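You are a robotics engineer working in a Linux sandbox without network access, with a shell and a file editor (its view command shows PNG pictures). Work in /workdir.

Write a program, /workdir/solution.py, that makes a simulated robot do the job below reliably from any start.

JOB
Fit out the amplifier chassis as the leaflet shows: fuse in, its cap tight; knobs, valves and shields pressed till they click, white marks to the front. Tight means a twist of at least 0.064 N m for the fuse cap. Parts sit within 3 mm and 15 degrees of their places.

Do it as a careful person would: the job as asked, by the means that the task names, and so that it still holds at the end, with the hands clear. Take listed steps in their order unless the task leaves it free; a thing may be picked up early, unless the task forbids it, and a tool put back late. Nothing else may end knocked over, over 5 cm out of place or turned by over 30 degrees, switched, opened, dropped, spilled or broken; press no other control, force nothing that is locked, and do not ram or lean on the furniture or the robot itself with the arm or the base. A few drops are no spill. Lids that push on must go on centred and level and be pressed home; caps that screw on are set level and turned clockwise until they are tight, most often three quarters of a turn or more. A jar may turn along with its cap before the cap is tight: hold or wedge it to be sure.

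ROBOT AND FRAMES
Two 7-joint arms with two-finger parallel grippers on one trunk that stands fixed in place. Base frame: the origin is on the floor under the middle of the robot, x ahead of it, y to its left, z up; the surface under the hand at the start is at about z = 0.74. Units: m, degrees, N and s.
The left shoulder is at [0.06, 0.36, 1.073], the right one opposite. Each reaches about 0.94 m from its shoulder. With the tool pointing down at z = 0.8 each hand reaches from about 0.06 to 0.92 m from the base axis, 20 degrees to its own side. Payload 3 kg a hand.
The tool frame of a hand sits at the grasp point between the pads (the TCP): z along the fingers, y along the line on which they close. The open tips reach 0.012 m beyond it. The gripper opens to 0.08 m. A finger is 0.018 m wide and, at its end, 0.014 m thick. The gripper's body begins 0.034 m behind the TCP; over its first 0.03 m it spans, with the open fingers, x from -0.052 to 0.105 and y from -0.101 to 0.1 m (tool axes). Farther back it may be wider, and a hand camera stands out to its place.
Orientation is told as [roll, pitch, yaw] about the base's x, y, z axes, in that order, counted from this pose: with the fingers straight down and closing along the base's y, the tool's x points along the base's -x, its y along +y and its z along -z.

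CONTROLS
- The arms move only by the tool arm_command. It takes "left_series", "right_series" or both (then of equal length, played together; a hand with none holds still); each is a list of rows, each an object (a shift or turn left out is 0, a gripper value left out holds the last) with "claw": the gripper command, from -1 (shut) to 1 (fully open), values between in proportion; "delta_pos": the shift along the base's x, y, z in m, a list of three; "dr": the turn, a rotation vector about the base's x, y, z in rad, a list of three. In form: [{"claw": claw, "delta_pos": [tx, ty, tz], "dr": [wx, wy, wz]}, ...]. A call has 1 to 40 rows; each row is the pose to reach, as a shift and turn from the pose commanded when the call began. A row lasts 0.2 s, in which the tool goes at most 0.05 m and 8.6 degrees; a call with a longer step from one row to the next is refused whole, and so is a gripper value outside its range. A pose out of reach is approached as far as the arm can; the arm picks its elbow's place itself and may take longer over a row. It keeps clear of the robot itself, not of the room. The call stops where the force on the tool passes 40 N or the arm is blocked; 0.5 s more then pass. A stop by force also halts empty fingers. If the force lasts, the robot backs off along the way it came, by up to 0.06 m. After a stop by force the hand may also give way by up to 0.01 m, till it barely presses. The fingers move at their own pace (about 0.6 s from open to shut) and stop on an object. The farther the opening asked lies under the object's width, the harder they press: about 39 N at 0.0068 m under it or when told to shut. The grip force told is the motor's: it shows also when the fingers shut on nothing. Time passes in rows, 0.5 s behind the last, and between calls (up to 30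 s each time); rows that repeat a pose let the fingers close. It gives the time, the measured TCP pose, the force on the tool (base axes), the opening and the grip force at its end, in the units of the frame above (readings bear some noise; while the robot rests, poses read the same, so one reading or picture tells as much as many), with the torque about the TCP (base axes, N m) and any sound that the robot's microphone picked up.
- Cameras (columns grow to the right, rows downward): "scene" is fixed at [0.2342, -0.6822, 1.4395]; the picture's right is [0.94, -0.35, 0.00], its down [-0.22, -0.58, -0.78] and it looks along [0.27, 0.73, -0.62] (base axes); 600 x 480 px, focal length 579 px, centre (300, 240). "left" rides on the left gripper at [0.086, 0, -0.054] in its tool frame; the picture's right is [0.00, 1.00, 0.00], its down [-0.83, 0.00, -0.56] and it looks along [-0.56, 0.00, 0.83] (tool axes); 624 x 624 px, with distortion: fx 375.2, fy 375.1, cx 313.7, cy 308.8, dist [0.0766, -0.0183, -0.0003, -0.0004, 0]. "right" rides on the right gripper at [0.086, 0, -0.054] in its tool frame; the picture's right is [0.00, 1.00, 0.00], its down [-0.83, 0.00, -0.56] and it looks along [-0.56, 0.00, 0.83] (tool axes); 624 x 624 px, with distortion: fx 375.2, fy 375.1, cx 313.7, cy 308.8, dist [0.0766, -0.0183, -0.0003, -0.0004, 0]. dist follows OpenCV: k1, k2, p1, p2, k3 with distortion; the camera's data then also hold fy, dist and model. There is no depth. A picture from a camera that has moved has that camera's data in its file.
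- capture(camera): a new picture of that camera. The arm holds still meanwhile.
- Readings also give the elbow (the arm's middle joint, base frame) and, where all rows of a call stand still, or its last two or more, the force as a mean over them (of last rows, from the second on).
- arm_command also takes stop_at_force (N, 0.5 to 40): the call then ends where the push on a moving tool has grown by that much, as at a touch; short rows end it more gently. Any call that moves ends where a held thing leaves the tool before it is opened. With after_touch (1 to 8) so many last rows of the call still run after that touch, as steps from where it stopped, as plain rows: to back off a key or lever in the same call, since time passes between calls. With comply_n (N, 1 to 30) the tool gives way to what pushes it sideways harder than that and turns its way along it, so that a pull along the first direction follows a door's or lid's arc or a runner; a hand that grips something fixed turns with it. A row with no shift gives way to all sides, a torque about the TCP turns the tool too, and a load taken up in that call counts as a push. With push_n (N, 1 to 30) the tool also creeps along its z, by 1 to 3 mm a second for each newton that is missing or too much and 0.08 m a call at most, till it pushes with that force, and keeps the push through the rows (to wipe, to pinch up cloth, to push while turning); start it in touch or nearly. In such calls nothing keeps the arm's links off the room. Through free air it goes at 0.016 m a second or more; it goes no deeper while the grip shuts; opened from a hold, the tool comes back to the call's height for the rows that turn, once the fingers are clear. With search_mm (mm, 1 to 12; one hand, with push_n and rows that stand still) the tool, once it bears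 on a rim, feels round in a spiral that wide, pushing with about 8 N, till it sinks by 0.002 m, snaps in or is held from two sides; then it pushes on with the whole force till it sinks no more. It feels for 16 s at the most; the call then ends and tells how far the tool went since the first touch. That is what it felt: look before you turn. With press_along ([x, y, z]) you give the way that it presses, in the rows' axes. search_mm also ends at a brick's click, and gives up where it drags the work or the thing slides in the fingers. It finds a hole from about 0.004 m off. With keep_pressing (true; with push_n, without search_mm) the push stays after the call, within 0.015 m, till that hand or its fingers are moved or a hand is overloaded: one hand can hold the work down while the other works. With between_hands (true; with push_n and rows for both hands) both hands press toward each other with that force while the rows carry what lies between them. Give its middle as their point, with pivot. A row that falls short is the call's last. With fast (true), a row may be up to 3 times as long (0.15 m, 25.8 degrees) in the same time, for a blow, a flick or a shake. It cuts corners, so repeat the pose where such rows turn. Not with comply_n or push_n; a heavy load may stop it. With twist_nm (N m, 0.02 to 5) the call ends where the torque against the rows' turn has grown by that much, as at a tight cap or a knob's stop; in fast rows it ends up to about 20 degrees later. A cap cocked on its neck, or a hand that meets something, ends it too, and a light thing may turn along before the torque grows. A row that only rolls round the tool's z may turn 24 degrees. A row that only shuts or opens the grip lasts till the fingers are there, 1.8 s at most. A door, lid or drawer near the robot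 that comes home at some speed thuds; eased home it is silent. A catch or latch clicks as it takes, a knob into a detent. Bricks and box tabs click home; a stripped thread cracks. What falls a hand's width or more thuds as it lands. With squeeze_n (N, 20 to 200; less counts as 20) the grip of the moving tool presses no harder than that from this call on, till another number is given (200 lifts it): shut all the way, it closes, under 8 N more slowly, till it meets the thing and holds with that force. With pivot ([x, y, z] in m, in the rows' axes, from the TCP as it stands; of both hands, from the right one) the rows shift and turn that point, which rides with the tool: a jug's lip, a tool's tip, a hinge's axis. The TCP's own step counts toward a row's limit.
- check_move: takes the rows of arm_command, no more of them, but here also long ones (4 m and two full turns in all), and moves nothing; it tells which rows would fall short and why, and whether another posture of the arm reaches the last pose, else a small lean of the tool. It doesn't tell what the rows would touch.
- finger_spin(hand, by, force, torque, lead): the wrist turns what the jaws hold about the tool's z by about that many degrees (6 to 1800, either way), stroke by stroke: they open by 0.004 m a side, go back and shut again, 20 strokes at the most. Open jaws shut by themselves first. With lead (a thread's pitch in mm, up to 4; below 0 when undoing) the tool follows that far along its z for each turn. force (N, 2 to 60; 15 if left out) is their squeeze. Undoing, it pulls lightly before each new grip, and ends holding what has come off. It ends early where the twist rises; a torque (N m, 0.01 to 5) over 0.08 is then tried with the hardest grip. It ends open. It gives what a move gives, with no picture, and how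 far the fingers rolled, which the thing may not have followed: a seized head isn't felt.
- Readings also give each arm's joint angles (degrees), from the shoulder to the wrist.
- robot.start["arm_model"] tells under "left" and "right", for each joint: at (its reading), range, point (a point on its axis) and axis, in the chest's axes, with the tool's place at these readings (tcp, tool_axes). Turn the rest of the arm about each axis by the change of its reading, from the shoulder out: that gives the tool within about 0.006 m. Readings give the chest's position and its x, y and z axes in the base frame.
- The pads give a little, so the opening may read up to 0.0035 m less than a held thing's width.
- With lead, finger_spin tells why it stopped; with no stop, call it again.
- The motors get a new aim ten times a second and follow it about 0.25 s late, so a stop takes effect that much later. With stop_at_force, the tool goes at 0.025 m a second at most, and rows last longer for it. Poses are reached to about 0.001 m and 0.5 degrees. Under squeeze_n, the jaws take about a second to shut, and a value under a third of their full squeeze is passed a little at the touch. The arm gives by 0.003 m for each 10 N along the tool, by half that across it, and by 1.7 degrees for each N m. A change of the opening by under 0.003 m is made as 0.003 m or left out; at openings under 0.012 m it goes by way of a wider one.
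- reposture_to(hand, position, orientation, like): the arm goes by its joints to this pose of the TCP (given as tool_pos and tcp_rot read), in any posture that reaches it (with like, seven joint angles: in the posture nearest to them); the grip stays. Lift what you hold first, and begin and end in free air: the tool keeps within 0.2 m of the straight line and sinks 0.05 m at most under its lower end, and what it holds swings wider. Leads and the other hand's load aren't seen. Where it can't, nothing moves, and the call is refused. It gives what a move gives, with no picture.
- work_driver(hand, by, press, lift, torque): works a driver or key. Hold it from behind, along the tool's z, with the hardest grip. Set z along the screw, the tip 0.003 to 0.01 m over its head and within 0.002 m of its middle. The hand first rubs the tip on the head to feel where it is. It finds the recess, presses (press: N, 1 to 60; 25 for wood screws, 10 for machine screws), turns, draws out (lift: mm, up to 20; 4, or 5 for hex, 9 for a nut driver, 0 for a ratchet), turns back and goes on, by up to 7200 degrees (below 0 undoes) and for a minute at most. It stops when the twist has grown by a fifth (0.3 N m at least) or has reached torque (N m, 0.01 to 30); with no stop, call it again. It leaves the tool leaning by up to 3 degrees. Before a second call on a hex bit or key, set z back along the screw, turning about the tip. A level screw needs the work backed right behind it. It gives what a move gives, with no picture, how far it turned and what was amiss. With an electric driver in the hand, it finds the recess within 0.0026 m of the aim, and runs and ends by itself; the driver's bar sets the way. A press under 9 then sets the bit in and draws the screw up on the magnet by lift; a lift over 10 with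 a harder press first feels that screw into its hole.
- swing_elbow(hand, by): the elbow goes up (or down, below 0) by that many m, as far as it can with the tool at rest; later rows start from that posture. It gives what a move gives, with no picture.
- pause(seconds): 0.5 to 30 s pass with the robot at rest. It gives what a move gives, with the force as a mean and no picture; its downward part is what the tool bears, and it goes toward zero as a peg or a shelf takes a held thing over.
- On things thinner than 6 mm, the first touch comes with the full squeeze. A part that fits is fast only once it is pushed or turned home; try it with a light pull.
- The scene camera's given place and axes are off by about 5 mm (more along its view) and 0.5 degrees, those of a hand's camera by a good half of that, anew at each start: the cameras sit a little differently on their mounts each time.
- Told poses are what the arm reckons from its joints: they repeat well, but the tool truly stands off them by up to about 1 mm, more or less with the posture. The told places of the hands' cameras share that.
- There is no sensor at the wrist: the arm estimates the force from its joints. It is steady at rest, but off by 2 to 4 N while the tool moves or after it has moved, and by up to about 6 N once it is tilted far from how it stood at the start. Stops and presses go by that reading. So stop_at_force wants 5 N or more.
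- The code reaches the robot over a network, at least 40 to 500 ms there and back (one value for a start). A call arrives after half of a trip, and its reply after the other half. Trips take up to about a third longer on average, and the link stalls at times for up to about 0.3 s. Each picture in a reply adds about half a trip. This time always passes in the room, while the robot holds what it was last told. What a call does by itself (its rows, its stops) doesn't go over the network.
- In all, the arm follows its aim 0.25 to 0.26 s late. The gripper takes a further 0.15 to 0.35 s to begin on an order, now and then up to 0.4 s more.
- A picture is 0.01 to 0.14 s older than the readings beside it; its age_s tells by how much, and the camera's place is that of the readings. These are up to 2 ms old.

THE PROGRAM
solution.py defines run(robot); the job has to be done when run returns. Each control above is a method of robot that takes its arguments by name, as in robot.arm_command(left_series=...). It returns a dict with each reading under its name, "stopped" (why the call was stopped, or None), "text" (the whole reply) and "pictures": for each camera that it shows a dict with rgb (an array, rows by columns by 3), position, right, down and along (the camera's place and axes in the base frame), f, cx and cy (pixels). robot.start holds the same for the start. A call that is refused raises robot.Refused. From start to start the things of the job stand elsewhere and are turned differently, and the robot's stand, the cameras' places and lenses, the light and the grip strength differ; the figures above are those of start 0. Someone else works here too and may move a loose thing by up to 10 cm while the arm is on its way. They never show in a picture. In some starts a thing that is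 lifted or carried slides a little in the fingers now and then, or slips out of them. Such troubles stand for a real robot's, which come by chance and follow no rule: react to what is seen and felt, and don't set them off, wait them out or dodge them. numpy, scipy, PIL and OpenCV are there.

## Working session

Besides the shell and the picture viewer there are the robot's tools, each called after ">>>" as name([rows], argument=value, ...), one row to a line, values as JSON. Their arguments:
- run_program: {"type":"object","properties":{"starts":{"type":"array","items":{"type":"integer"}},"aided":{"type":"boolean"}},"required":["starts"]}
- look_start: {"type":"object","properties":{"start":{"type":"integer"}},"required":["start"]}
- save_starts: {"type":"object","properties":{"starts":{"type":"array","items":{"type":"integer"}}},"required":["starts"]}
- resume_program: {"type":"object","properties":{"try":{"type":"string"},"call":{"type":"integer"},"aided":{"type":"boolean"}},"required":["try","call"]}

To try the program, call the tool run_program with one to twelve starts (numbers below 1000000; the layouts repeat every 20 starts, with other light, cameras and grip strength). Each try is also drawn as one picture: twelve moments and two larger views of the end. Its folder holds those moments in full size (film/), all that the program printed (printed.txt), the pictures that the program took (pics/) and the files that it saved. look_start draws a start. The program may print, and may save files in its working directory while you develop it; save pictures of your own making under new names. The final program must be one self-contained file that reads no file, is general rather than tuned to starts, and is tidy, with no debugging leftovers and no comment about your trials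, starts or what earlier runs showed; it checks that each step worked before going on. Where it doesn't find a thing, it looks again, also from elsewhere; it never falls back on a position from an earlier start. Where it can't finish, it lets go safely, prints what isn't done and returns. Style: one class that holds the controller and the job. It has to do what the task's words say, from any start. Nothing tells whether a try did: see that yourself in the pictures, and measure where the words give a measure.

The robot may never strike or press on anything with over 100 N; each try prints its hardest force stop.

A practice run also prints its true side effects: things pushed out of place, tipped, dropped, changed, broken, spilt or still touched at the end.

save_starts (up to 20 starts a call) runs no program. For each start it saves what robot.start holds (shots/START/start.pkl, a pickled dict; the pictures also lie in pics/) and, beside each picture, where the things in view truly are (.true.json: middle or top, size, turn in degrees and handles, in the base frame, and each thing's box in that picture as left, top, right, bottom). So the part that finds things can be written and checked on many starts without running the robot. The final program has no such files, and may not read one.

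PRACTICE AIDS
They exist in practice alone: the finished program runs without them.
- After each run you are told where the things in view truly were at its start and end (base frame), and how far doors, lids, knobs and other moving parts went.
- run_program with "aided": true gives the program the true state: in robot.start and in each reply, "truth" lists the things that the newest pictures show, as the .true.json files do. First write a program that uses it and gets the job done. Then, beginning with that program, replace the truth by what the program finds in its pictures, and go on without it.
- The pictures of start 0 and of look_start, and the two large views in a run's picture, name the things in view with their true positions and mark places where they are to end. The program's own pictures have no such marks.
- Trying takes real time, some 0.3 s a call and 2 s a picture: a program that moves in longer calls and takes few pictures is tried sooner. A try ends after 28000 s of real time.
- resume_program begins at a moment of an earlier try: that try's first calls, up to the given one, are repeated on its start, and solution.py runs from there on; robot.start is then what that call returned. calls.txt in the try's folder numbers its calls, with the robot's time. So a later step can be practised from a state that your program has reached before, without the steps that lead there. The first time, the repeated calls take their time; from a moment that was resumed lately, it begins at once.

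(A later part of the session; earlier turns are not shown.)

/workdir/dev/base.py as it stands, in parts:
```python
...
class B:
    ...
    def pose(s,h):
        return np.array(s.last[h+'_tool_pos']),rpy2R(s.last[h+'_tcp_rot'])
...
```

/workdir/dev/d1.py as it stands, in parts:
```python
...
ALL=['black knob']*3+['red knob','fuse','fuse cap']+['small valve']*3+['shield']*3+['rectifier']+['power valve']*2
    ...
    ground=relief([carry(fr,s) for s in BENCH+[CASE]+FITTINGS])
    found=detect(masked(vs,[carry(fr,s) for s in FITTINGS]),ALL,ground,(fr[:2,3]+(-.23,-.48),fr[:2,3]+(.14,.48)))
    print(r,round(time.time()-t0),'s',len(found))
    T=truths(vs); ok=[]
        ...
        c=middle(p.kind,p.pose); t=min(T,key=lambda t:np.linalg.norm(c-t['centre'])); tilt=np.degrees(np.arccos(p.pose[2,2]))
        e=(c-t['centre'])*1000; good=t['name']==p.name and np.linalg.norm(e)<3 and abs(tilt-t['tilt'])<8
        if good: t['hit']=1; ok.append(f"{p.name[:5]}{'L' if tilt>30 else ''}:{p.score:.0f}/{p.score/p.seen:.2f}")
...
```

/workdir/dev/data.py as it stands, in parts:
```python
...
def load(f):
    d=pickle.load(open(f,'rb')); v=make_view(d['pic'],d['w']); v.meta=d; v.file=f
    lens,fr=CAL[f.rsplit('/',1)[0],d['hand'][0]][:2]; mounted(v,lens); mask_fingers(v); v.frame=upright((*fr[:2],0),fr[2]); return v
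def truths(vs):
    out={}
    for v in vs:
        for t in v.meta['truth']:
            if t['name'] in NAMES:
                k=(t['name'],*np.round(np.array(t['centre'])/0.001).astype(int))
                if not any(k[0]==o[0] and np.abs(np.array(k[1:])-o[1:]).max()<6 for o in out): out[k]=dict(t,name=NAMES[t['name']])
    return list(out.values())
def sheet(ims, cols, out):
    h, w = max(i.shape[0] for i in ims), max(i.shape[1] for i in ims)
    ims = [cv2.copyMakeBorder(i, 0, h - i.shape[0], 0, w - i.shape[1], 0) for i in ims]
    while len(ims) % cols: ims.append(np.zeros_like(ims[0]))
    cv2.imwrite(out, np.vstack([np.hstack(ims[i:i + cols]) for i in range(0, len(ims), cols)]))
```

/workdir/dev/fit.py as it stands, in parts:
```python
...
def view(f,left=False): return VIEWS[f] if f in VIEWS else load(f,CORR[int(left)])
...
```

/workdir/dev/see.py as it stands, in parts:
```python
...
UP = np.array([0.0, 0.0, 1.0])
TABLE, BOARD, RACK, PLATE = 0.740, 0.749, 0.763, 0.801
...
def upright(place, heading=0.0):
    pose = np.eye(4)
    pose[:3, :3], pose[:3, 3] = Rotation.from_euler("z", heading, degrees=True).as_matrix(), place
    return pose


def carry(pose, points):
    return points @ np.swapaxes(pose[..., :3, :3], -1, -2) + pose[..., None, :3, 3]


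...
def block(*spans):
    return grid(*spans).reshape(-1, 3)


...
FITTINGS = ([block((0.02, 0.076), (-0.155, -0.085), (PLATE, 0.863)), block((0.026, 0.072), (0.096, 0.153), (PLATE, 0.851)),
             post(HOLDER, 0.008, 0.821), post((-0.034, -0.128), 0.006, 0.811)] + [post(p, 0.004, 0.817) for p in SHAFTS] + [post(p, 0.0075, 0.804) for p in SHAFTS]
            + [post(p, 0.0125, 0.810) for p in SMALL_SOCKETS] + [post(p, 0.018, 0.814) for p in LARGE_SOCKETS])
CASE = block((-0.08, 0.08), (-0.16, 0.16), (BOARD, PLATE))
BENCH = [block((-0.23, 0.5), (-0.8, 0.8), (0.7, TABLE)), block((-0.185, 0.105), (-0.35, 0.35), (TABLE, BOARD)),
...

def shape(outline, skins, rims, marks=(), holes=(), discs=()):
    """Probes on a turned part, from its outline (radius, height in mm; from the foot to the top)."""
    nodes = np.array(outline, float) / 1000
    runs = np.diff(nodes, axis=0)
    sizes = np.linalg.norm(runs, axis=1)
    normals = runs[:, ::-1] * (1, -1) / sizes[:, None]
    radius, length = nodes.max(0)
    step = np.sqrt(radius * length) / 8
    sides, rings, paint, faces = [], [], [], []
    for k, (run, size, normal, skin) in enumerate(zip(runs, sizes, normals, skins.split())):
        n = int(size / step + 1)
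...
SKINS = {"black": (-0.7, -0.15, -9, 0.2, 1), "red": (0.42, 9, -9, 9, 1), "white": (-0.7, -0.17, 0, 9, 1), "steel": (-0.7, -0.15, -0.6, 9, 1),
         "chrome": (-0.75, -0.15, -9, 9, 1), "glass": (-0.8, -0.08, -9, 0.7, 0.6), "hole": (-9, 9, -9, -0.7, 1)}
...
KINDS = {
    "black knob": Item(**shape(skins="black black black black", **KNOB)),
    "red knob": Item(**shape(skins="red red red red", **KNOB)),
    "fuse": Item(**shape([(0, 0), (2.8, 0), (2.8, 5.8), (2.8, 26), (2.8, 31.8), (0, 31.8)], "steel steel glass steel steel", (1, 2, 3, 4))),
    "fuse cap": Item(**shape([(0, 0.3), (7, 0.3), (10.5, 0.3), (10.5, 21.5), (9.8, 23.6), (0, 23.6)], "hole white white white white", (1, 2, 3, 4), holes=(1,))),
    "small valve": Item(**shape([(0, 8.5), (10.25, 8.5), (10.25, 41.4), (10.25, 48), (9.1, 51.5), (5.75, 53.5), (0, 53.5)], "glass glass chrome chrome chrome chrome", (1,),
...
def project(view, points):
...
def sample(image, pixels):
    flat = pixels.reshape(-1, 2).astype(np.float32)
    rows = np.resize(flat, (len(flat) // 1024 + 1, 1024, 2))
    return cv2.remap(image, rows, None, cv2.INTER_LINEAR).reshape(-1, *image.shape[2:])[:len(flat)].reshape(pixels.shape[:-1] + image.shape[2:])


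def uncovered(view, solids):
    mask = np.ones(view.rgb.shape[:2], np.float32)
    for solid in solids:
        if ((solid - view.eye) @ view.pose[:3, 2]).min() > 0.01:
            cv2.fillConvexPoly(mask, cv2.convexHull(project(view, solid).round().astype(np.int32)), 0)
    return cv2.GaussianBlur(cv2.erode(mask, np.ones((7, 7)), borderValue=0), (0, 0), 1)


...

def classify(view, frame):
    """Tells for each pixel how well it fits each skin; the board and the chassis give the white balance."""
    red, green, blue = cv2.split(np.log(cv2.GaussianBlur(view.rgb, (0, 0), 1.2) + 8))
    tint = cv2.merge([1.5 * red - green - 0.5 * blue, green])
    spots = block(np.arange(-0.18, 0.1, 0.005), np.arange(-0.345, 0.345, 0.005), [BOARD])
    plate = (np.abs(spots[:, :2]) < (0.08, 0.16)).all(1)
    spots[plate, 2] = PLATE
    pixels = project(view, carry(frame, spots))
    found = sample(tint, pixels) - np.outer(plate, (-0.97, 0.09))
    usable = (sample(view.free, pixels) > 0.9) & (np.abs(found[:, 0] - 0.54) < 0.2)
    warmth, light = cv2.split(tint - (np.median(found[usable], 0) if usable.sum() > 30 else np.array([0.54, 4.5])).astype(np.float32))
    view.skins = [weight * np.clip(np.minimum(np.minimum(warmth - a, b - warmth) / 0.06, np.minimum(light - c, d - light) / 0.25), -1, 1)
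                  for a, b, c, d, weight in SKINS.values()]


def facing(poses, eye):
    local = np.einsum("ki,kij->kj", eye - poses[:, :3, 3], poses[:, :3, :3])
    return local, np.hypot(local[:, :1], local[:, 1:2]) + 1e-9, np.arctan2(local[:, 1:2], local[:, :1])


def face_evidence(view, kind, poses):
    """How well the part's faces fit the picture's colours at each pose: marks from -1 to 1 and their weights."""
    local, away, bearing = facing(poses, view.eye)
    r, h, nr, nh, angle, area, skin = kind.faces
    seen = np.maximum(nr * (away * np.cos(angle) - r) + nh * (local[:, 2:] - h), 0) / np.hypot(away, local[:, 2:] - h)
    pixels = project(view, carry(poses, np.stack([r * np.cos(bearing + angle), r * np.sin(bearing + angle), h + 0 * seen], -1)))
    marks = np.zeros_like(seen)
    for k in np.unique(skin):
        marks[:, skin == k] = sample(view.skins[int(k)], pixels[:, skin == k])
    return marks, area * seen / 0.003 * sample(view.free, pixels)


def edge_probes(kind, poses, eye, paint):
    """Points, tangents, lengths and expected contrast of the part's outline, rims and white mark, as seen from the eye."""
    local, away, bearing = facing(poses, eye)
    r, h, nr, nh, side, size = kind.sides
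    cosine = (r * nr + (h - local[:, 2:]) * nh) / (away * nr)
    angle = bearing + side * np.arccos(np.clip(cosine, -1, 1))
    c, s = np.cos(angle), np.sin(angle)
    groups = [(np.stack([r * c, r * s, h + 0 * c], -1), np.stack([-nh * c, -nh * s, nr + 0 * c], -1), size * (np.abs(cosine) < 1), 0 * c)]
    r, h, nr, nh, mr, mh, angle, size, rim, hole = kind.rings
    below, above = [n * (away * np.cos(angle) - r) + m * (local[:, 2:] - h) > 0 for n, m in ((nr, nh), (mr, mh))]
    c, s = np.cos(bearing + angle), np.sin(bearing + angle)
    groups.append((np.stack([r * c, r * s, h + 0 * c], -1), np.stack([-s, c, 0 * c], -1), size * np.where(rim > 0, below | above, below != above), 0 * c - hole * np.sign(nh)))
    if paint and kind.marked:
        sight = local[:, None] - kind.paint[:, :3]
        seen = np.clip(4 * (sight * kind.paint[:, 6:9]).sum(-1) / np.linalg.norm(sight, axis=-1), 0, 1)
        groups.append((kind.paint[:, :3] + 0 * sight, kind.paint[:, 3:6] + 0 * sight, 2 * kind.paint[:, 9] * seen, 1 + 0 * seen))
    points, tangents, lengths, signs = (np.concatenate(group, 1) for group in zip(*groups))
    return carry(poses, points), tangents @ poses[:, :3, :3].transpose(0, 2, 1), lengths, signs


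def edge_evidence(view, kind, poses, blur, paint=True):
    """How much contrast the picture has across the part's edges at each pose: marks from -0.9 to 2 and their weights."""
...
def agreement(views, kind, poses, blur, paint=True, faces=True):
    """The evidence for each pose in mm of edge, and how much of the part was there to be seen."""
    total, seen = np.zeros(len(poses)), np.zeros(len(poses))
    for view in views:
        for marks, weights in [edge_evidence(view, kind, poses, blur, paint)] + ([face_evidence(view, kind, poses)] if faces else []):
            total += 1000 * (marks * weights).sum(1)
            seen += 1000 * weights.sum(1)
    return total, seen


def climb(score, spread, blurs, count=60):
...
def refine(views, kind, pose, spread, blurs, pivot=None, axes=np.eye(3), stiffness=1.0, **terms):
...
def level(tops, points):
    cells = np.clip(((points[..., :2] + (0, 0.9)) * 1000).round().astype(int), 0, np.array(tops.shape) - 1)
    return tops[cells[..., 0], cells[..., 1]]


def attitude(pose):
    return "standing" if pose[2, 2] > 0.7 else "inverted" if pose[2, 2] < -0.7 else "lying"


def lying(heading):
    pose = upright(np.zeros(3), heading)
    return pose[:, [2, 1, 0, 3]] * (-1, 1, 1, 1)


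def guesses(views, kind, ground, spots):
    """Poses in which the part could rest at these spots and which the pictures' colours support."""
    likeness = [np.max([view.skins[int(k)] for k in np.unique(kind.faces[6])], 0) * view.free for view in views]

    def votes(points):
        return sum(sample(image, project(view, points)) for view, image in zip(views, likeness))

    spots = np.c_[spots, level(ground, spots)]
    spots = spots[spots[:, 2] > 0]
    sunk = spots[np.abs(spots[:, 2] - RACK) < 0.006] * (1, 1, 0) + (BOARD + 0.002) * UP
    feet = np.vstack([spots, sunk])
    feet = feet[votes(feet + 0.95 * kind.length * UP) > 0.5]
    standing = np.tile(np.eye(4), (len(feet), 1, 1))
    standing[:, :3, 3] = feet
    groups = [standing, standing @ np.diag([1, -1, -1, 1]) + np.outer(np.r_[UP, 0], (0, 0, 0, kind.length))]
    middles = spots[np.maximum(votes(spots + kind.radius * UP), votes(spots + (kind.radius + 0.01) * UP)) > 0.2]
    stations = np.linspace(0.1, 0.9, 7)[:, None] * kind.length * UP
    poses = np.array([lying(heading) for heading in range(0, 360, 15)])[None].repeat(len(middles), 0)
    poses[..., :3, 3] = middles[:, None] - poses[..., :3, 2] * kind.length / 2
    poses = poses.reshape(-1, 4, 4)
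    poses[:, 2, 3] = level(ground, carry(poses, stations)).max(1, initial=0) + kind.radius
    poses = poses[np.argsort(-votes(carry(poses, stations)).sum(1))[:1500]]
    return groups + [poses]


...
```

View /tmp/a.png

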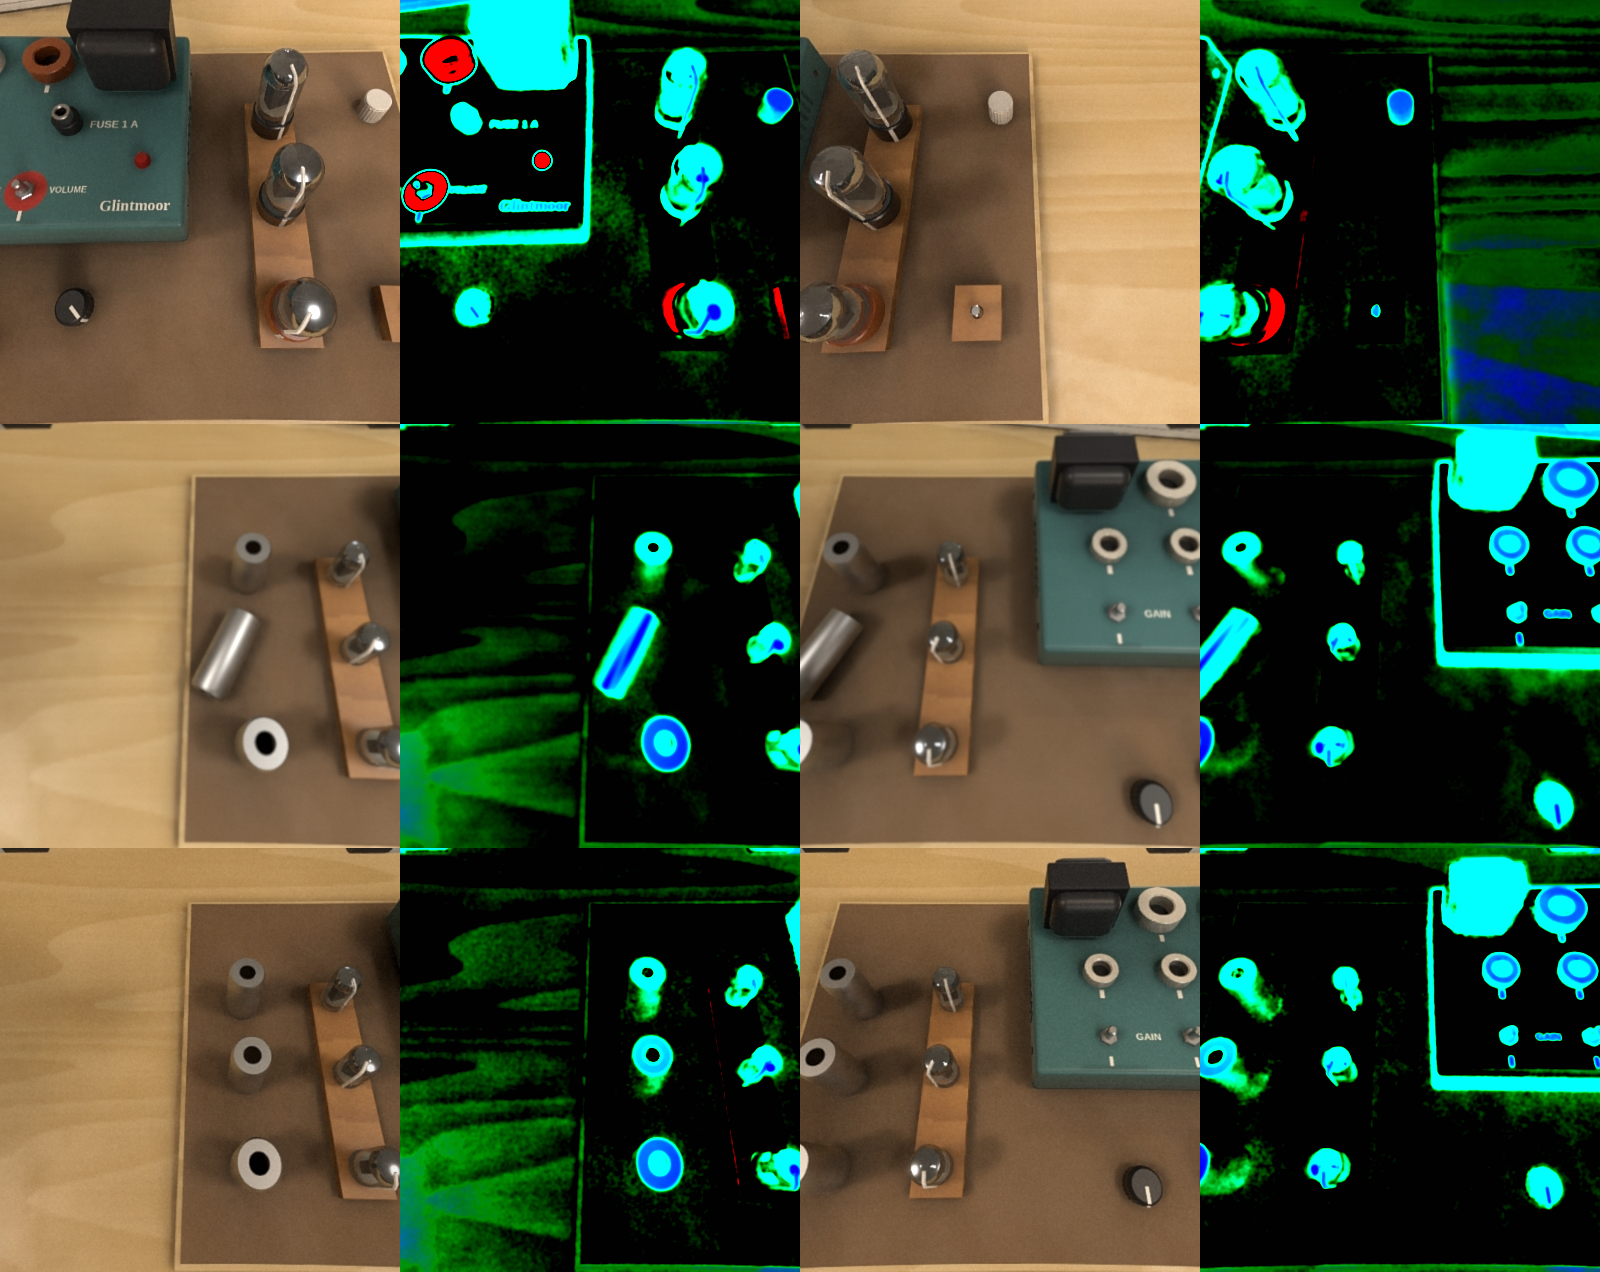

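```bash
cd /workdir; python - <<'EOF'
s=open('dev/see.py').read()
s=s.replace('''    tint = cv2.merge([1.5 * red''','''    red = np.where(red > np.log(252), np.maximum(red, 1.6 * green - 0.6 * blue), red)
    tint = cv2.merge([1.5 * red''')
s=s.replace('''    flat = pixels.reshape(-1, 2).astype(np.float32)
    rows = np.resize(flat, (len(flat) // 1024 + 1, 1024, 2))
    return cv2.remap(image, rows, None, cv2.INTER_LINEAR).reshape(-1, *image.shape[2:])[:len(flat)].reshape(pixels.shape[:-1] + image.shape[2:])
''','''    count = pixels.size // 2
    rows = np.zeros((count // 256 + 1, 256, 2), np.float32)
    rows.reshape(-1, 2)[:count] = pixels.reshape(-1, 2)
    return cv2.remap(image, rows, None, cv2.INTER_LINEAR).reshape(-1, *image.shape[2:])[:count].reshape(pixels.shape[:-1] + image.shape[2:])
''')
s=s.replace('''    pixels = project(view, carry(poses, np.stack([r * np.cos(bearing + angle), r * np.sin(bearing + angle), h + 0 * seen], -1)))
''','''    c, s = np.cos(bearing + angle), np.sin(bearing + angle)
    pixels = project(view, carry(poses, np.stack([r * c, r * s, h + 0 * c], -1)))
    skyward = np.maximum(nr * (c * poses[:, 2, :1] + s * poses[:, 2, 1:2]) + nh * poses[:, 2, 2:3], 0)
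''').replace("area * seen / 0.003 *","area * seen * (0.3 + 0.7 * skyward) / 0.002 *")
s=s.replace('''    for view in views:
        for marks, weights in [edge_evidence(view, kind, poses, blur, paint)] + ([face_evidence(view, kind, poses)] if faces else []):
            total += 1000 * (marks * weights).sum(1)
            seen += 1000 * weights.sum(1)
''','''    for view in views:
        shown = (np.abs(project(view, middle(kind, poses)) - view.centre) < 380).all(1)
        if shown.any():
            for marks, weights in [edge_evidence(view, kind, poses[shown], blur, paint)] + [face_evidence(view, kind, poses[shown]) for _ in range(faces)]:
                total[shown] += 1000 * (marks * weights).sum(1)
                seen[shown] += 1000 * weights.sum(1)
''')
s=s.replace('''CASE = block(''','''LABELS = [block((x - 0.003, x + 0.003), span, [PLATE]) for x, span in ((-0.0665, (-0.152, -0.112)), (-0.055, (-0.097, -0.068)), (-0.055, (-0.042, -0.014)),
                                                                   (-0.055, (0.02, 0.04)), (-0.055, (0.075, 0.095)), (-0.008, (-0.123, -0.088)))]
CASE = block(''')
s=s[:s.index('def guesses')]+'''def guesses(views, kind, ground, spots, attitudes):
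    """For each attitude, the poses in which the part could rest at these spots and which the pictures' colours support."""
    likeness = [np.max([view.skins[int(k)] for k in np.unique(kind.faces[6])], 0) * view.free for view in views]

    def votes(points):
        return sum(sample(image, project(view, points)) for view, image in zip(views, likeness))

    spots = np.c_[spots, level(ground, spots)]
    spots = spots[(spots[:, 2] > 0) & (spots[:, 2] < PLATE + 0.025)]
    for way in attitudes:
        if way == "lying":
            stations = np.linspace(0.1, 0.9, 7)[:, None] * kind.length * UP
            middles = spots[np.maximum(votes(spots + kind.radius * UP), votes(spots + (kind.radius + 0.01) * UP)) > 0.2]
            poses = np.array([lying(heading) for heading in range(0, 360, 15)])[None].repeat(len(middles), 0)
            poses[..., :3, 3] = middles[:, None] - poses[..., :3, 2] * kind.length / 2
            poses = poses.reshape(-1, 4, 4)
            heights = level(ground, carry(poses, stations))
            poses[:, 2, 3] = np.quantile(heights, 0.8, axis=1) + kind.radius
            yield poses[np.argsort(-votes(carry(poses, stations)).sum(1))[:1200]]
        else:
            feet = np.vstack([spots, spots[np.abs(spots[:, 2] - RACK) < 0.006] * (1, 1, 0) + (BOARD + 0.002) * UP])
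            feet = feet[votes(feet + 0.95 * kind.length * UP) > 0.5]
            poses = np.tile(np.diag([1.0, 1, 1, 1] if way == "standing" else [1.0, -1, -1, 1]), (len(feet), 1, 1))
            poses[:, :3, 3] = feet + (way == "inverted") * kind.length * UP
            yield poses


def middle(kind, pose):
    return pose[..., :3, 3] + pose[..., :3, 2] * kind.length / 2


def proposals(views, name, ground, area, attitudes, count):
    """The best fitting poses of this kind of part in the area (given by two corners)."""
    kind = KINDS[name]
    spots = block(*[np.arange(a, b, max(0.3 * kind.radius, 0.0015)) for a, b in zip(*area)], [0])[:, :2]
    for poses in filter(len, guesses(views, kind, ground, spots, attitudes)):
        scores = np.concatenate([agreement(views, kind, poses[k:k + 200], 2, paint=False)[0] for k in range(0, len(poses), 200)])
        for _ in range(count):
            best = poses[scores.argmax()]
            if scores.max() <= 0:
                break
            scores[np.linalg.norm(middle(kind, poses) - middle(kind, best), axis=1) < max(2 * kind.radius, 0.01)] = 0
            spread = (2, 2, 2, 6, 6, 6, 0) if attitude(best) == "lying" else (1.5, 1.5, 1, 0.5, 0.5, 0, 0)
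            yield Item(name=name, kind=kind, pose=refine(views, kind, best, spread, (2, 2, 2, 1.3, 1.3, 1.3), paint=False, stiffness=3))


def masked(views, solids):
    return [Item(**{**vars(view), "free": view.free * uncovered(view, solids)}) for view in views]


def solid(part):
    return carry(part.pose, part.kind.hull)


def detect(views, wanted, ground, area):
    """Picks the wanted parts (name and possible attitudes) one by one, each time the one that explains most of what is left in the pictures."""
    wanted, found = list(wanted), []
    pool = [part for name, ways in dict(wanted).items() for part in proposals(views, name, ground, area, ways, wanted.count((name, ways)) + 1)]
    while True:
        for part in pool:
            part.score, part.seen = np.ravel(agreement(views, part.kind, part.pose[None], 1.3, paint=False))
        pool = [part for part in pool if part.name in dict(wanted) and part.score > max(0.3 * part.seen, 30)]
        if not pool:
            return found + (detect(views, wanted, ground, area) if found and wanted else [])
        pool.sort(key=lambda part: part.score ** 2 / part.seen)
        found.append(pool.pop())
        wanted.remove((found[-1].name, dict(wanted)[found[-1].name]))
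        views = masked(views, [solid(found[-1])])
'''
open('dev/see.py','w').write(s)
s=open('dev/d1.py').read()
s=s.replace("for s in FITTINGS]),ALL,","for s in FITTINGS+LABELS]),[(n,('standing','lying') if tag=='B' or n in('shield','fuse cap') else ('standing',)) for n in ALL],").replace("(.14,.48)","(.12,.48)")
open('dev/d1.py','w').write(s)
EOF
python dev/d1.py A 120 126 129 133 > /tmp/o1 2>&1 & python dev/d1.py A 136 137 138 139 > /tmp/o2 2>&1; wait; cat /tmp/o1 /tmp/o2
```

```text
runs/013_start120 10 s 15
   BAD shield [  80.31 -139.78  878.96] 86 588 0.46 near power valve [65.13 86.86 78.96] 0
   BAD small valve [-129.45  224.51  775.65] 0 503 0.76 near small valve [ 0.38 -1.86 -3.35] 0
   BAD fuse [-174.37  312.74  764.08] 0 165 1.07 near shield [-26.55  -4.63   0.08] 90
    power:1400/0.75 fuse L:861/1.17 power:1515/0.65 shiel:1012/0.94 red k:948/0.93 shiel:807/0.74 black:745/0.76 black:725/0.77 black:720/0.74 small:643/0.62 small:573/0.70 recti:878/0.56
   MISSED fuse [-124.82 -303.63  765.  ] 0
   MISSED small valve [-129.82  226.37  779.  ] 0
   MISSED shield [-147.82  317.37  764.  ] 90
runs/013_start126 10 s 15
   BAD shield [ 12.   305.32 761.59] 89 874 0.48 near shield [ 1.63  1.09 -2.41] 90
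   BAD rectifier [-123.04 -229.3   790.06] 1 809 0.54 near rectifier [ 2.59 -0.54 -1.94] 0
    shiel:1067/1.04 power:1338/0.74 fuse L:842/1.15 red k:998/0.92 shiel:988/0.92 power:1424/0.63 black:724/0.74 black:676/0.72 black:684/0.70 small:651/0.65 small:599/0.68 small:484/0.71 fuse:130/0.85
   MISSED shield [ 10.37 304.24 764.  ] 90
   MISSED rectifier [-125.63 -228.76  792.  ] 0
runs/013_start129 10 s 15
   BAD fuse [ 82.9  157.24 765.34] 0 136 0.64 near small valve [ 92.3  -67.08 -13.66] 0
    fuse :916/1.41 power:1539/0.84 power:1649/0.73 shiel:1079/1.01 red k:1000/1.04 black:844/0.90 black:852/0.87 black:822/0.84 shiel:853/0.78 small:687/0.77 shielL:971/0.54 small:677/0.67 small:616/0.90 recti:881/0.58
   MISSED fuse [-124.4  -305.68  765.  ] 0
runs/013_start133 11 s 15
    fuse :1360/1.35 shiel:1080/1.06 power:1568/0.68 power:1392/0.76 shiel:1013/0.95 red k:997/0.95 black:771/0.83 shiel:828/0.76 black:781/0.80 black:750/0.77 small:650/0.64 small:590/0.69 recti:792/0.52 small:509/0.76 fuse:154/1.01
runs/013_start136 9 s 15
   BAD shield [-125.23  315.48  761.03] 93 945 0.53 near shield [ 0.87  2.51 -2.97] 90
   BAD fuse cap [-166.16  464.79  750.3 ] 89 113 0.37 near shield [-40.07 151.81 -13.7 ] 90
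    power:1499/0.82 power:1557/0.72 shiel:1088/1.02 red k:1004/1.05 black:832/0.85 black:832/0.85 black:793/0.85 recti:976/0.65 small:707/0.76 shiel:760/0.69 small:599/0.85 small:648/0.64 fuse:179/1.17
   MISSED shield [-126.09  312.97  764.  ] 90
   MISSED fuse cap [-212.09 -222.03  750.  ] 90
runs/013_start137 11 s 15
   BAD small valve [ 77.95  29.62 826.96] 0 367 0.32 near small valve [  87.49 -195.41   47.96] 0
   BAD fuse [-131.05  220.53  775.61] 0 152 0.81 near small valve [-1.52 -4.51 -3.39] 0
    shiel:1118/1.10 power:1469/0.66 fuse :760/1.17 power:1251/0.68 red k:893/0.92 shiel:767/0.70 black:700/0.73 shielL:922/0.53 black:670/0.68 black:664/0.68 small:556/0.64 small:557/0.54 recti:728/0.48
   MISSED fuse [-124.53 -304.97  765.  ] 0
   MISSED small valve [-129.53  225.03  779.  ] 0
runs/013_start138 11 s 15
   BAD rectifier [124.13  81.72 781.11] 0 963 0.41 near small valve [ 134.93 -143.68    2.11] 0
   BAD small valve [ 80.8   19.93 828.31] 0 356 0.36 near black knob [203.6  -14.47  71.31] 0
   BAD fuse [-135.24  230.23  766.74] 0 167 0.95 near small valve [ -4.44   4.84 -12.26] 0
    shiel:1110/1.08 fuse :841/1.31 shiel:1074/1.01 power:1468/0.68 power:1321/0.75 red k:971/0.97 shiel:921/0.84 black:819/0.84 black:801/0.81 small:727/0.81 small:776/0.76 black:757/0.77
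   MISSED fuse [-125.8  -304.61  765.  ] 0
   MISSED small valve [-130.8   225.39  779.  ] 0
   MISSED rectifier [-125.8  -227.61  792.  ] 0
runs/013_start139 11 s 15
   BAD fuse [ 82.77 157.14 765.3 ] 0 129 0.61 near small valve [ 91.89 -69.07 -13.7 ] 0
    shiel:1122/1.09 power:1650/0.72 power:1453/0.80 red k:1036/1.02 shiel:1055/0.99 fuse :625/1.35 shiel:874/0.80 black:800/0.86 black:818/0.83 black:784/0.80 small:665/0.76 small:685/0.67 recti:886/0.58 small:551/0.81
   MISSED fuse [-124.12 -303.78  765.  ] 0
```

```bash
cd /workdir; cat >> dev/data.py <<'EOF'
def draw(view, kind, pose, scale=3, size=None, text=''):
    p,t,w,sg=edge_probes(kind,pose[None],view.eye,True); px=project(view,p[0])
    c = (px.min(0) + px.max(0)) / 2
    if size is None: size = np.minimum(px.max(0) - px.min(0) + 24,400).astype(int)
    o = (c - np.array(size) / 2)
    M = np.array([[scale, 0, -o[0] * scale], [0, scale, -o[1] * scale]], np.float32)
    im = cv2.warpAffine((view.rgb / 255.) ** 0.7 * 255 * (0.6 + 0.4 * view.free[..., None]), M, (int(size[0] * scale), int(size[1] * scale)), flags=cv2.INTER_CUBIC).clip(0, 255).astype(np.uint8)
    for p, ww, s in zip(px, w[0], sg[0]):
        if ww > 1e-4: cv2.circle(im, tuple(((p - o) * scale * 16).astype(int)), 16, (255, 0, 255) if s else (0, 255, 0), -1, cv2.LINE_AA, 4)
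    im=im[::-1, ::-1, ::-1].copy(); cv2.putText(im,text,(3,12),0,0.4,(0,255,255),1); return im
def tpose(t): return upright((*t['centre'][:2],t['foot_top_z'][0]),t['yaw']-90)
EOF
cat > dev/d2.py <<'EOF'
from data import *
ims=[]
for r,name,x in (('138','rectifier',0),('138','small valve',0),('137','small valve',0),('126','rectifier',0),('129','fuse',0)):
    vs=[load(f) for f in sorted(glob.glob(f'runs/013_start{r}/A*.pkl'))]; fr=vs[0].frame
    for v in vs: classify(v,fr)
    t=min([t for t in truths(vs) if t['name']==name],key=lambda t:t['centre'][0]); k=KINDS[name]
    P=refine(vs,k,tpose(t),(1,1,.3,.3,.3,0,2),(2,1.3,1.3,1.3))
    for v in vs:
        e=edge_evidence(v,k,P[None],1.3,False); f=face_evidence(v,k,P[None])
        if e[1].sum()>.001:
            s=f"{r} {v.file[-7:-4]} e {(e[0]*e[1]).sum()*1000:.0f}/{e[1].sum()*1000:.0f} f {(f[0]*f[1]).sum()*1000:.0f}/{f[1].sum()*1000:.0f}"
            ims.append(draw(v,k,P,2.3,(130,110),s))
sheet(ims,5,'/tmp/a.png')
EOF
python dev/d2.py
```

```text
(no output)
```

View /tmp/a.png

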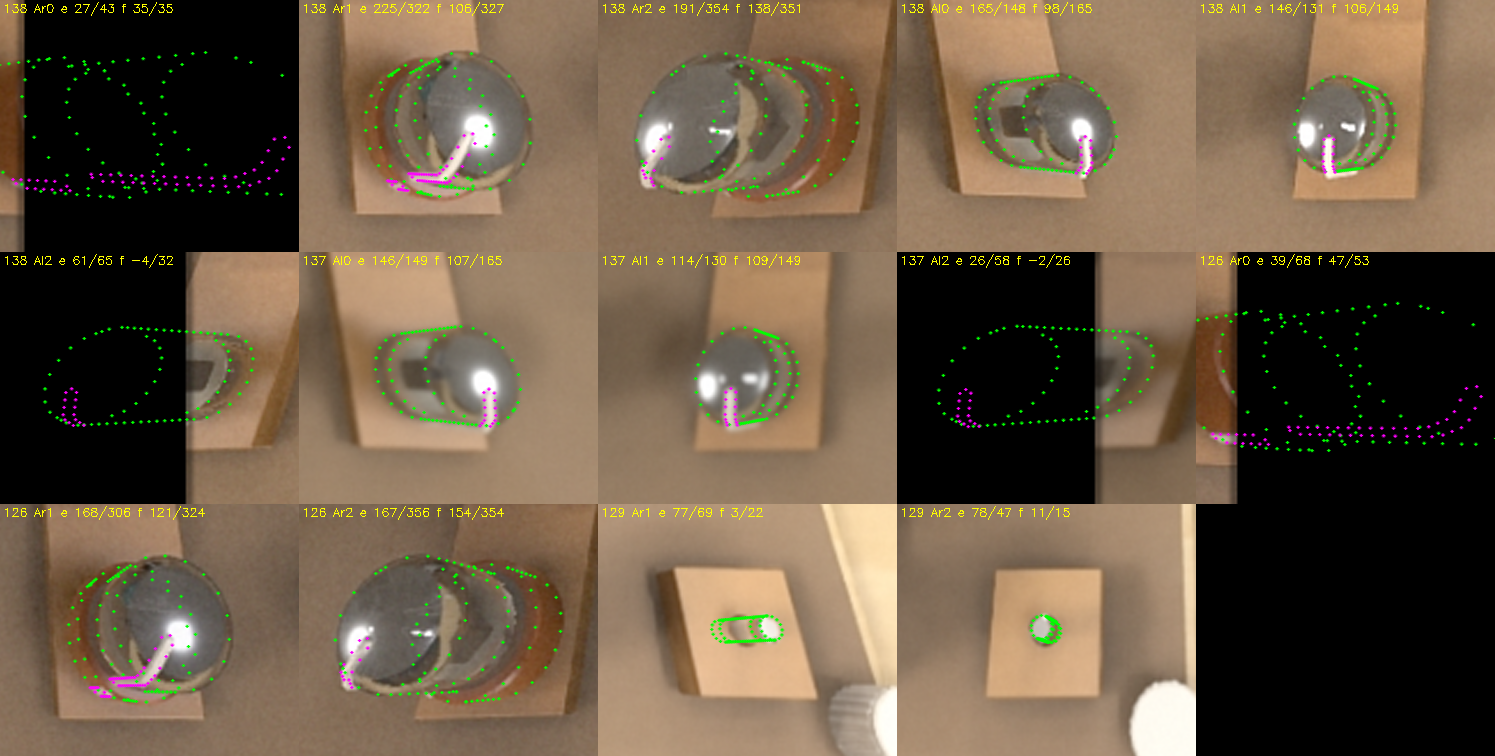

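```bash
cd /workdir; python - <<'EOF'
s=open('dev/see.py').read()
a=s.index('def classify'); b=s.index('def facing')
s=s[:a]+'''def classify(view, frame):
    """Tells for each pixel how well it fits each skin; the board and the chassis give the white balance."""
    red, green, blue = cv2.split(np.log(cv2.GaussianBlur(view.rgb, (0, 0), 1.2) + 8))
    red = np.where(red > np.log(252), np.maximum(red, 1.6 * green - 0.6 * blue), red)
    tint = cv2.merge([1.5 * red - green - 0.5 * blue, 0.53 * red - green + 0.47 * blue, green])
    spots = block(np.arange(-0.18, 0.1, 0.005), np.arange(-0.345, 0.345, 0.005), [BOARD])
    plate = (np.abs(spots[:, :2]) < (0.08, 0.16)).all(1)
    spots[plate, 2] = PLATE
    pixels = project(view, carry(frame, spots))
    found = sample(tint, pixels) - np.outer(plate, (-0.97, -0.19, 0.09))
    usable = (sample(view.free, pixels) > 0.9) & (np.abs(found[:, 0] - 0.54) < 0.2)
    warmth, purple, light = cv2.split(tint - np.float32(np.median(found[usable], 0) if usable.sum() > 30 else (0.54, 0, 4.5)))
    view.skins = [weight * np.clip(np.min([(warmth - a) / 0.06, (b - warmth) / 0.06, (light - c) / 0.25, (d - light) / 0.25, (purple + 0.06) / 0.03], 0), -1, 1)
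                  for a, b, c, d, weight in SKINS.values()]


'''+s[b:]
s=s.replace('''            heights = level(ground, carry(poses, stations))
            poses[:, 2, 3] = np.quantile(heights, 0.8, axis=1) + kind.radius
''','''            poses[:, 2, 3] = np.quantile(level(ground, carry(poses, stations)), 0.8, axis=1) + kind.radius
            poses = poses[poses[:, 2, 3] < PLATE + 0.04]
''')
a=s.index('def proposals'); b=s.index('def masked')
s=s[:a]+'''def proposals(views, name, ground, frame, anywhere, count):
    """The best fitting poses of this kind of part: where and how such parts are laid out, or anywhere on the bench and any way up."""
    kind = KINDS[name]
    spans = WORKPLACE if anywhere else STORES.get(name, WORKPLACE)
    spots = carry(frame, block(*[np.arange(a, b, max(0.3 * kind.radius, 0.0015)) for a, b in spans], [0]))[:, :2]
    spots = spots if anywhere else spots[level(ground, spots) < PLATE - 0.01]
    attitudes = ("standing", "lying", "inverted")[:3 if anywhere else 1 if kind.marked or name in STORES else 2]
    for poses in filter(len, guesses(views, kind, ground, spots, attitudes)):
        scores = np.concatenate([agreement(views, kind, poses[k:k + 200], 2, paint=False)[0] for k in range(0, len(poses), 200)])
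        for _ in range(count):
            best = poses[scores.argmax()]
            if scores.max() <= 0:
                break
            scores[np.linalg.norm(middle(kind, poses) - middle(kind, best), axis=1) < max(2 * kind.radius, 0.01)] = 0
            spread = (2, 2, 2, 6, 6, 6, 0) if attitude(best) == "lying" else (1.5, 1.5, 0.7, 0.5, 0.5, 0, 0)
            yield Item(name=name, kind=kind, pose=refine(views, kind, best, spread, (2, 2, 2, 1.3, 1.3, 1.3), paint=False, stiffness=3))


'''+s[b:]
a=s.index('def detect')
s=s[:a]+'''def detect(views, names, ground, frame, anywhere):
    """Picks parts of these names one by one, each time the one that best explains what is left in the pictures."""
    names, found = list(names), []
    pool = [part for name in dict.fromkeys(names) for part in proposals(views, name, ground, frame, anywhere, names.count(name) + 2)]
    while True:
        for part in pool:
            part.score, part.seen = np.ravel(agreement(views, part.kind, part.pose[None], 1.3, paint=False))
        pool = [part for part in pool if part.name in names and part.score > 0.3 * part.seen + 30]
        if not pool:
            return found + (detect(views, names, ground, frame, anywhere) if found and names else [])
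        pool.sort(key=lambda part: part.score ** 2 / part.seen)
        found.append(pool.pop())
        names.remove(found[-1].name)
        views = masked(views, [solid(found[-1])])
'''
s=s.replace('''

def shape(''','''WORKPLACE = ((-0.23, 0.125), (-0.48, 0.48))
STORES = {"rectifier": ((-0.15, 0.04), (-0.238, -0.218)), "power valve": ((-0.15, 0.04), (-0.238, -0.218)),
          "small valve": ((-0.15, 0.01), (0.215, 0.235)), "fuse": ((-0.135, -0.115), (-0.315, -0.295))}


def shape(''',1)
open('dev/see.py','w').write(s)
s=open('dev/d1.py').read()
a=s.index('    found=detect'); b=s.index('    print(r,')
s=s[:a]+'''    mv=masked(vs,[carry(fr,s) for s in FITTINGS+LABELS])
    found=detect(mv,ALL,ground,fr,False); rest=list(ALL)
    for p in found: rest.remove(p.name)
    found+=detect(masked(mv,[solid(p) for p in found]),rest,ground,fr,True)
'''+s[b:]
s=s.replace("np.linalg.norm(e)<3 ","np.linalg.norm(e)<5 ")
open('dev/d1.py','w').write(s)
EOF
python dev/d1.py A  > /tmp/o1 2>&1 & python dev/d1.py B > /tmp/o2 2>&1; wait; cat /tmp/o1; grep -v '^    ' /tmp/o2
```

```text
runs/013_start120 6 s 15
    fuse L:861/1.17 power:1327/0.71 shiel:1000/0.93 power:1444/0.62 red k:948/0.93 shiel:807/0.74 black:741/0.76 black:726/0.77 black:719/0.74 recti:855/0.55 small:570/0.70 small:637/0.62 small:492/0.75 shielL:571/0.34 fuse:140/0.91
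runs/013_start126 6 s 15
    shiel:1065/1.04 power:1325/0.74 fuse L:842/1.15 shiel:988/0.92 red k:990/0.91 power:1368/0.60 black:722/0.74 black:673/0.72 black:683/0.70 shielL:867/0.47 small:641/0.64 small:592/0.68 recti:758/0.52 small:485/0.72 fuse:130/0.85
runs/013_start129 6 s 15
    fuse :916/1.41 power:1522/0.83 power:1579/0.70 red k:998/1.04 shiel:1051/0.98 black:845/0.90 black:851/0.87 black:827/0.84 shiel:844/0.77 small:616/0.90 small:688/0.77 shielL:971/0.54 recti:886/0.59 small:674/0.67 fuse:169/1.11
runs/013_start133 6 s 15
    fuse :1355/1.35 shiel:1078/1.06 power:1379/0.75 power:1514/0.66 shiel:1012/0.94 red k:998/0.95 black:767/0.82 shiel:827/0.76 black:780/0.80 black:751/0.77 small:639/0.63 small:583/0.68 recti:769/0.51 small:509/0.76 fuse:154/1.01
runs/013_start136 7 s 14
    power:1494/0.82 shiel:1072/1.01 red k:999/1.05 power:1500/0.69 black:829/0.85 black:828/0.84 black:790/0.85 recti:932/0.63 small:699/0.75 shiel:762/0.69 small:600/0.85 shielL:943/0.53 small:642/0.63 fuse:179/1.18
   MISSED fuse cap [-212.09 -222.03  750.  ] 90
runs/013_start137 6 s 15
    shiel:1121/1.09 fuse :760/1.17 power:1396/0.63 power:1251/0.68 red k:891/0.92 shiel:767/0.70 black:702/0.73 shielL:926/0.53 black:666/0.68 black:664/0.68 small:501/0.74 small:551/0.64 recti:717/0.48 small:552/0.54 fuse:153/1.01
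runs/013_start138 7 s 15
    shiel:1104/1.08 fuse :841/1.31 shiel:1060/0.99 power:1305/0.74 red k:971/0.97 power:1394/0.64 shiel:913/0.83 black:812/0.83 black:806/0.82 black:759/0.78 small:722/0.81 small:766/0.75 small:571/0.83 recti:721/0.50 fuse:140/0.91
runs/013_start139 6 s 15
    power:1447/0.79 power:1571/0.69 shiel:1056/1.03 red k:1036/1.02 shiel:1052/0.98 fuse :623/1.34 shiel:872/0.80 black:801/0.86 black:815/0.83 black:784/0.80 recti:865/0.57 small:655/0.75 small:552/0.81 small:671/0.66 fuse:161/1.06
runs/013_start120 18 s 15
runs/013_start126 17 s 15
   BAD fuse [ -64.23 -209.69  767.05] 87 87 0.63 near fuse [ 10.4    8.07 -10.95] 16
   MISSED fuse [ -74.63 -217.76  778.  ] 16
runs/013_start129 18 s 15
   BAD fuse [ -75.49 -217.37  766.73] 0 141 0.67 near fuse [ -1.09   1.31 -11.27] 18
   MISSED fuse [ -74.4  -218.68  778.  ] 18
runs/013_start133 15 s 15
runs/013_start136 13 s 15
   BAD shield [-140.92 -119.65  756.22] 89 905 0.32 near rectifier [ 2.18  4.38 -7.78] 93
   BAD fuse cap [-166.19  464.94  750.1 ] 89 128 0.41 near shield [-45.1  147.97 -13.9 ] 90
   BAD power valve [ 20.57   8.14 815.84] 95 1452 0.63 near power valve [ 3.66  0.17 -4.16] 95
   BAD rectifier [ 78.52 109.8  843.26] 0 306 0.41 near power valve [ 61.61 101.82  23.26] 95
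   MISSED shield [-34.09  54.97 816.  ] 90
   MISSED power valve [ 16.91   7.97 820.  ] 95
   MISSED rectifier [-143.09 -124.03  764.  ] 93
   MISSED fuse cap [-212.09 -222.03  750.  ] 90
runs/013_start137 12 s 15
   BAD fuse cap [-88.74 332.19 760.37] 0 643 0.98 near shield [-19.21   8.15  -3.63] 90
   BAD shield [  34.4  -175.65  766.37] 96 979 0.39 near power valve [ 12.93   6.31 -31.63] 0
   BAD fuse [-45.59 309.73 764.84] 0 169 0.97 near shield [ 23.95 -14.3    0.84] 90
   MISSED fuse [ -77.53 -213.97  778.  ] 0
   MISSED shield [-69.53 324.03 764.  ] 90
   MISSED fuse cap [   6.47 -143.97  813.  ] 180
runs/013_start138 14 s 15
   BAD fuse cap [   0.14 -187.46  761.44] 0 762 0.69 near fuse cap [-0.06 -0.86  0.44] 180
   MISSED fuse cap [   0.2  -186.61  761.  ] 180
runs/013_start139 13 s 15
```

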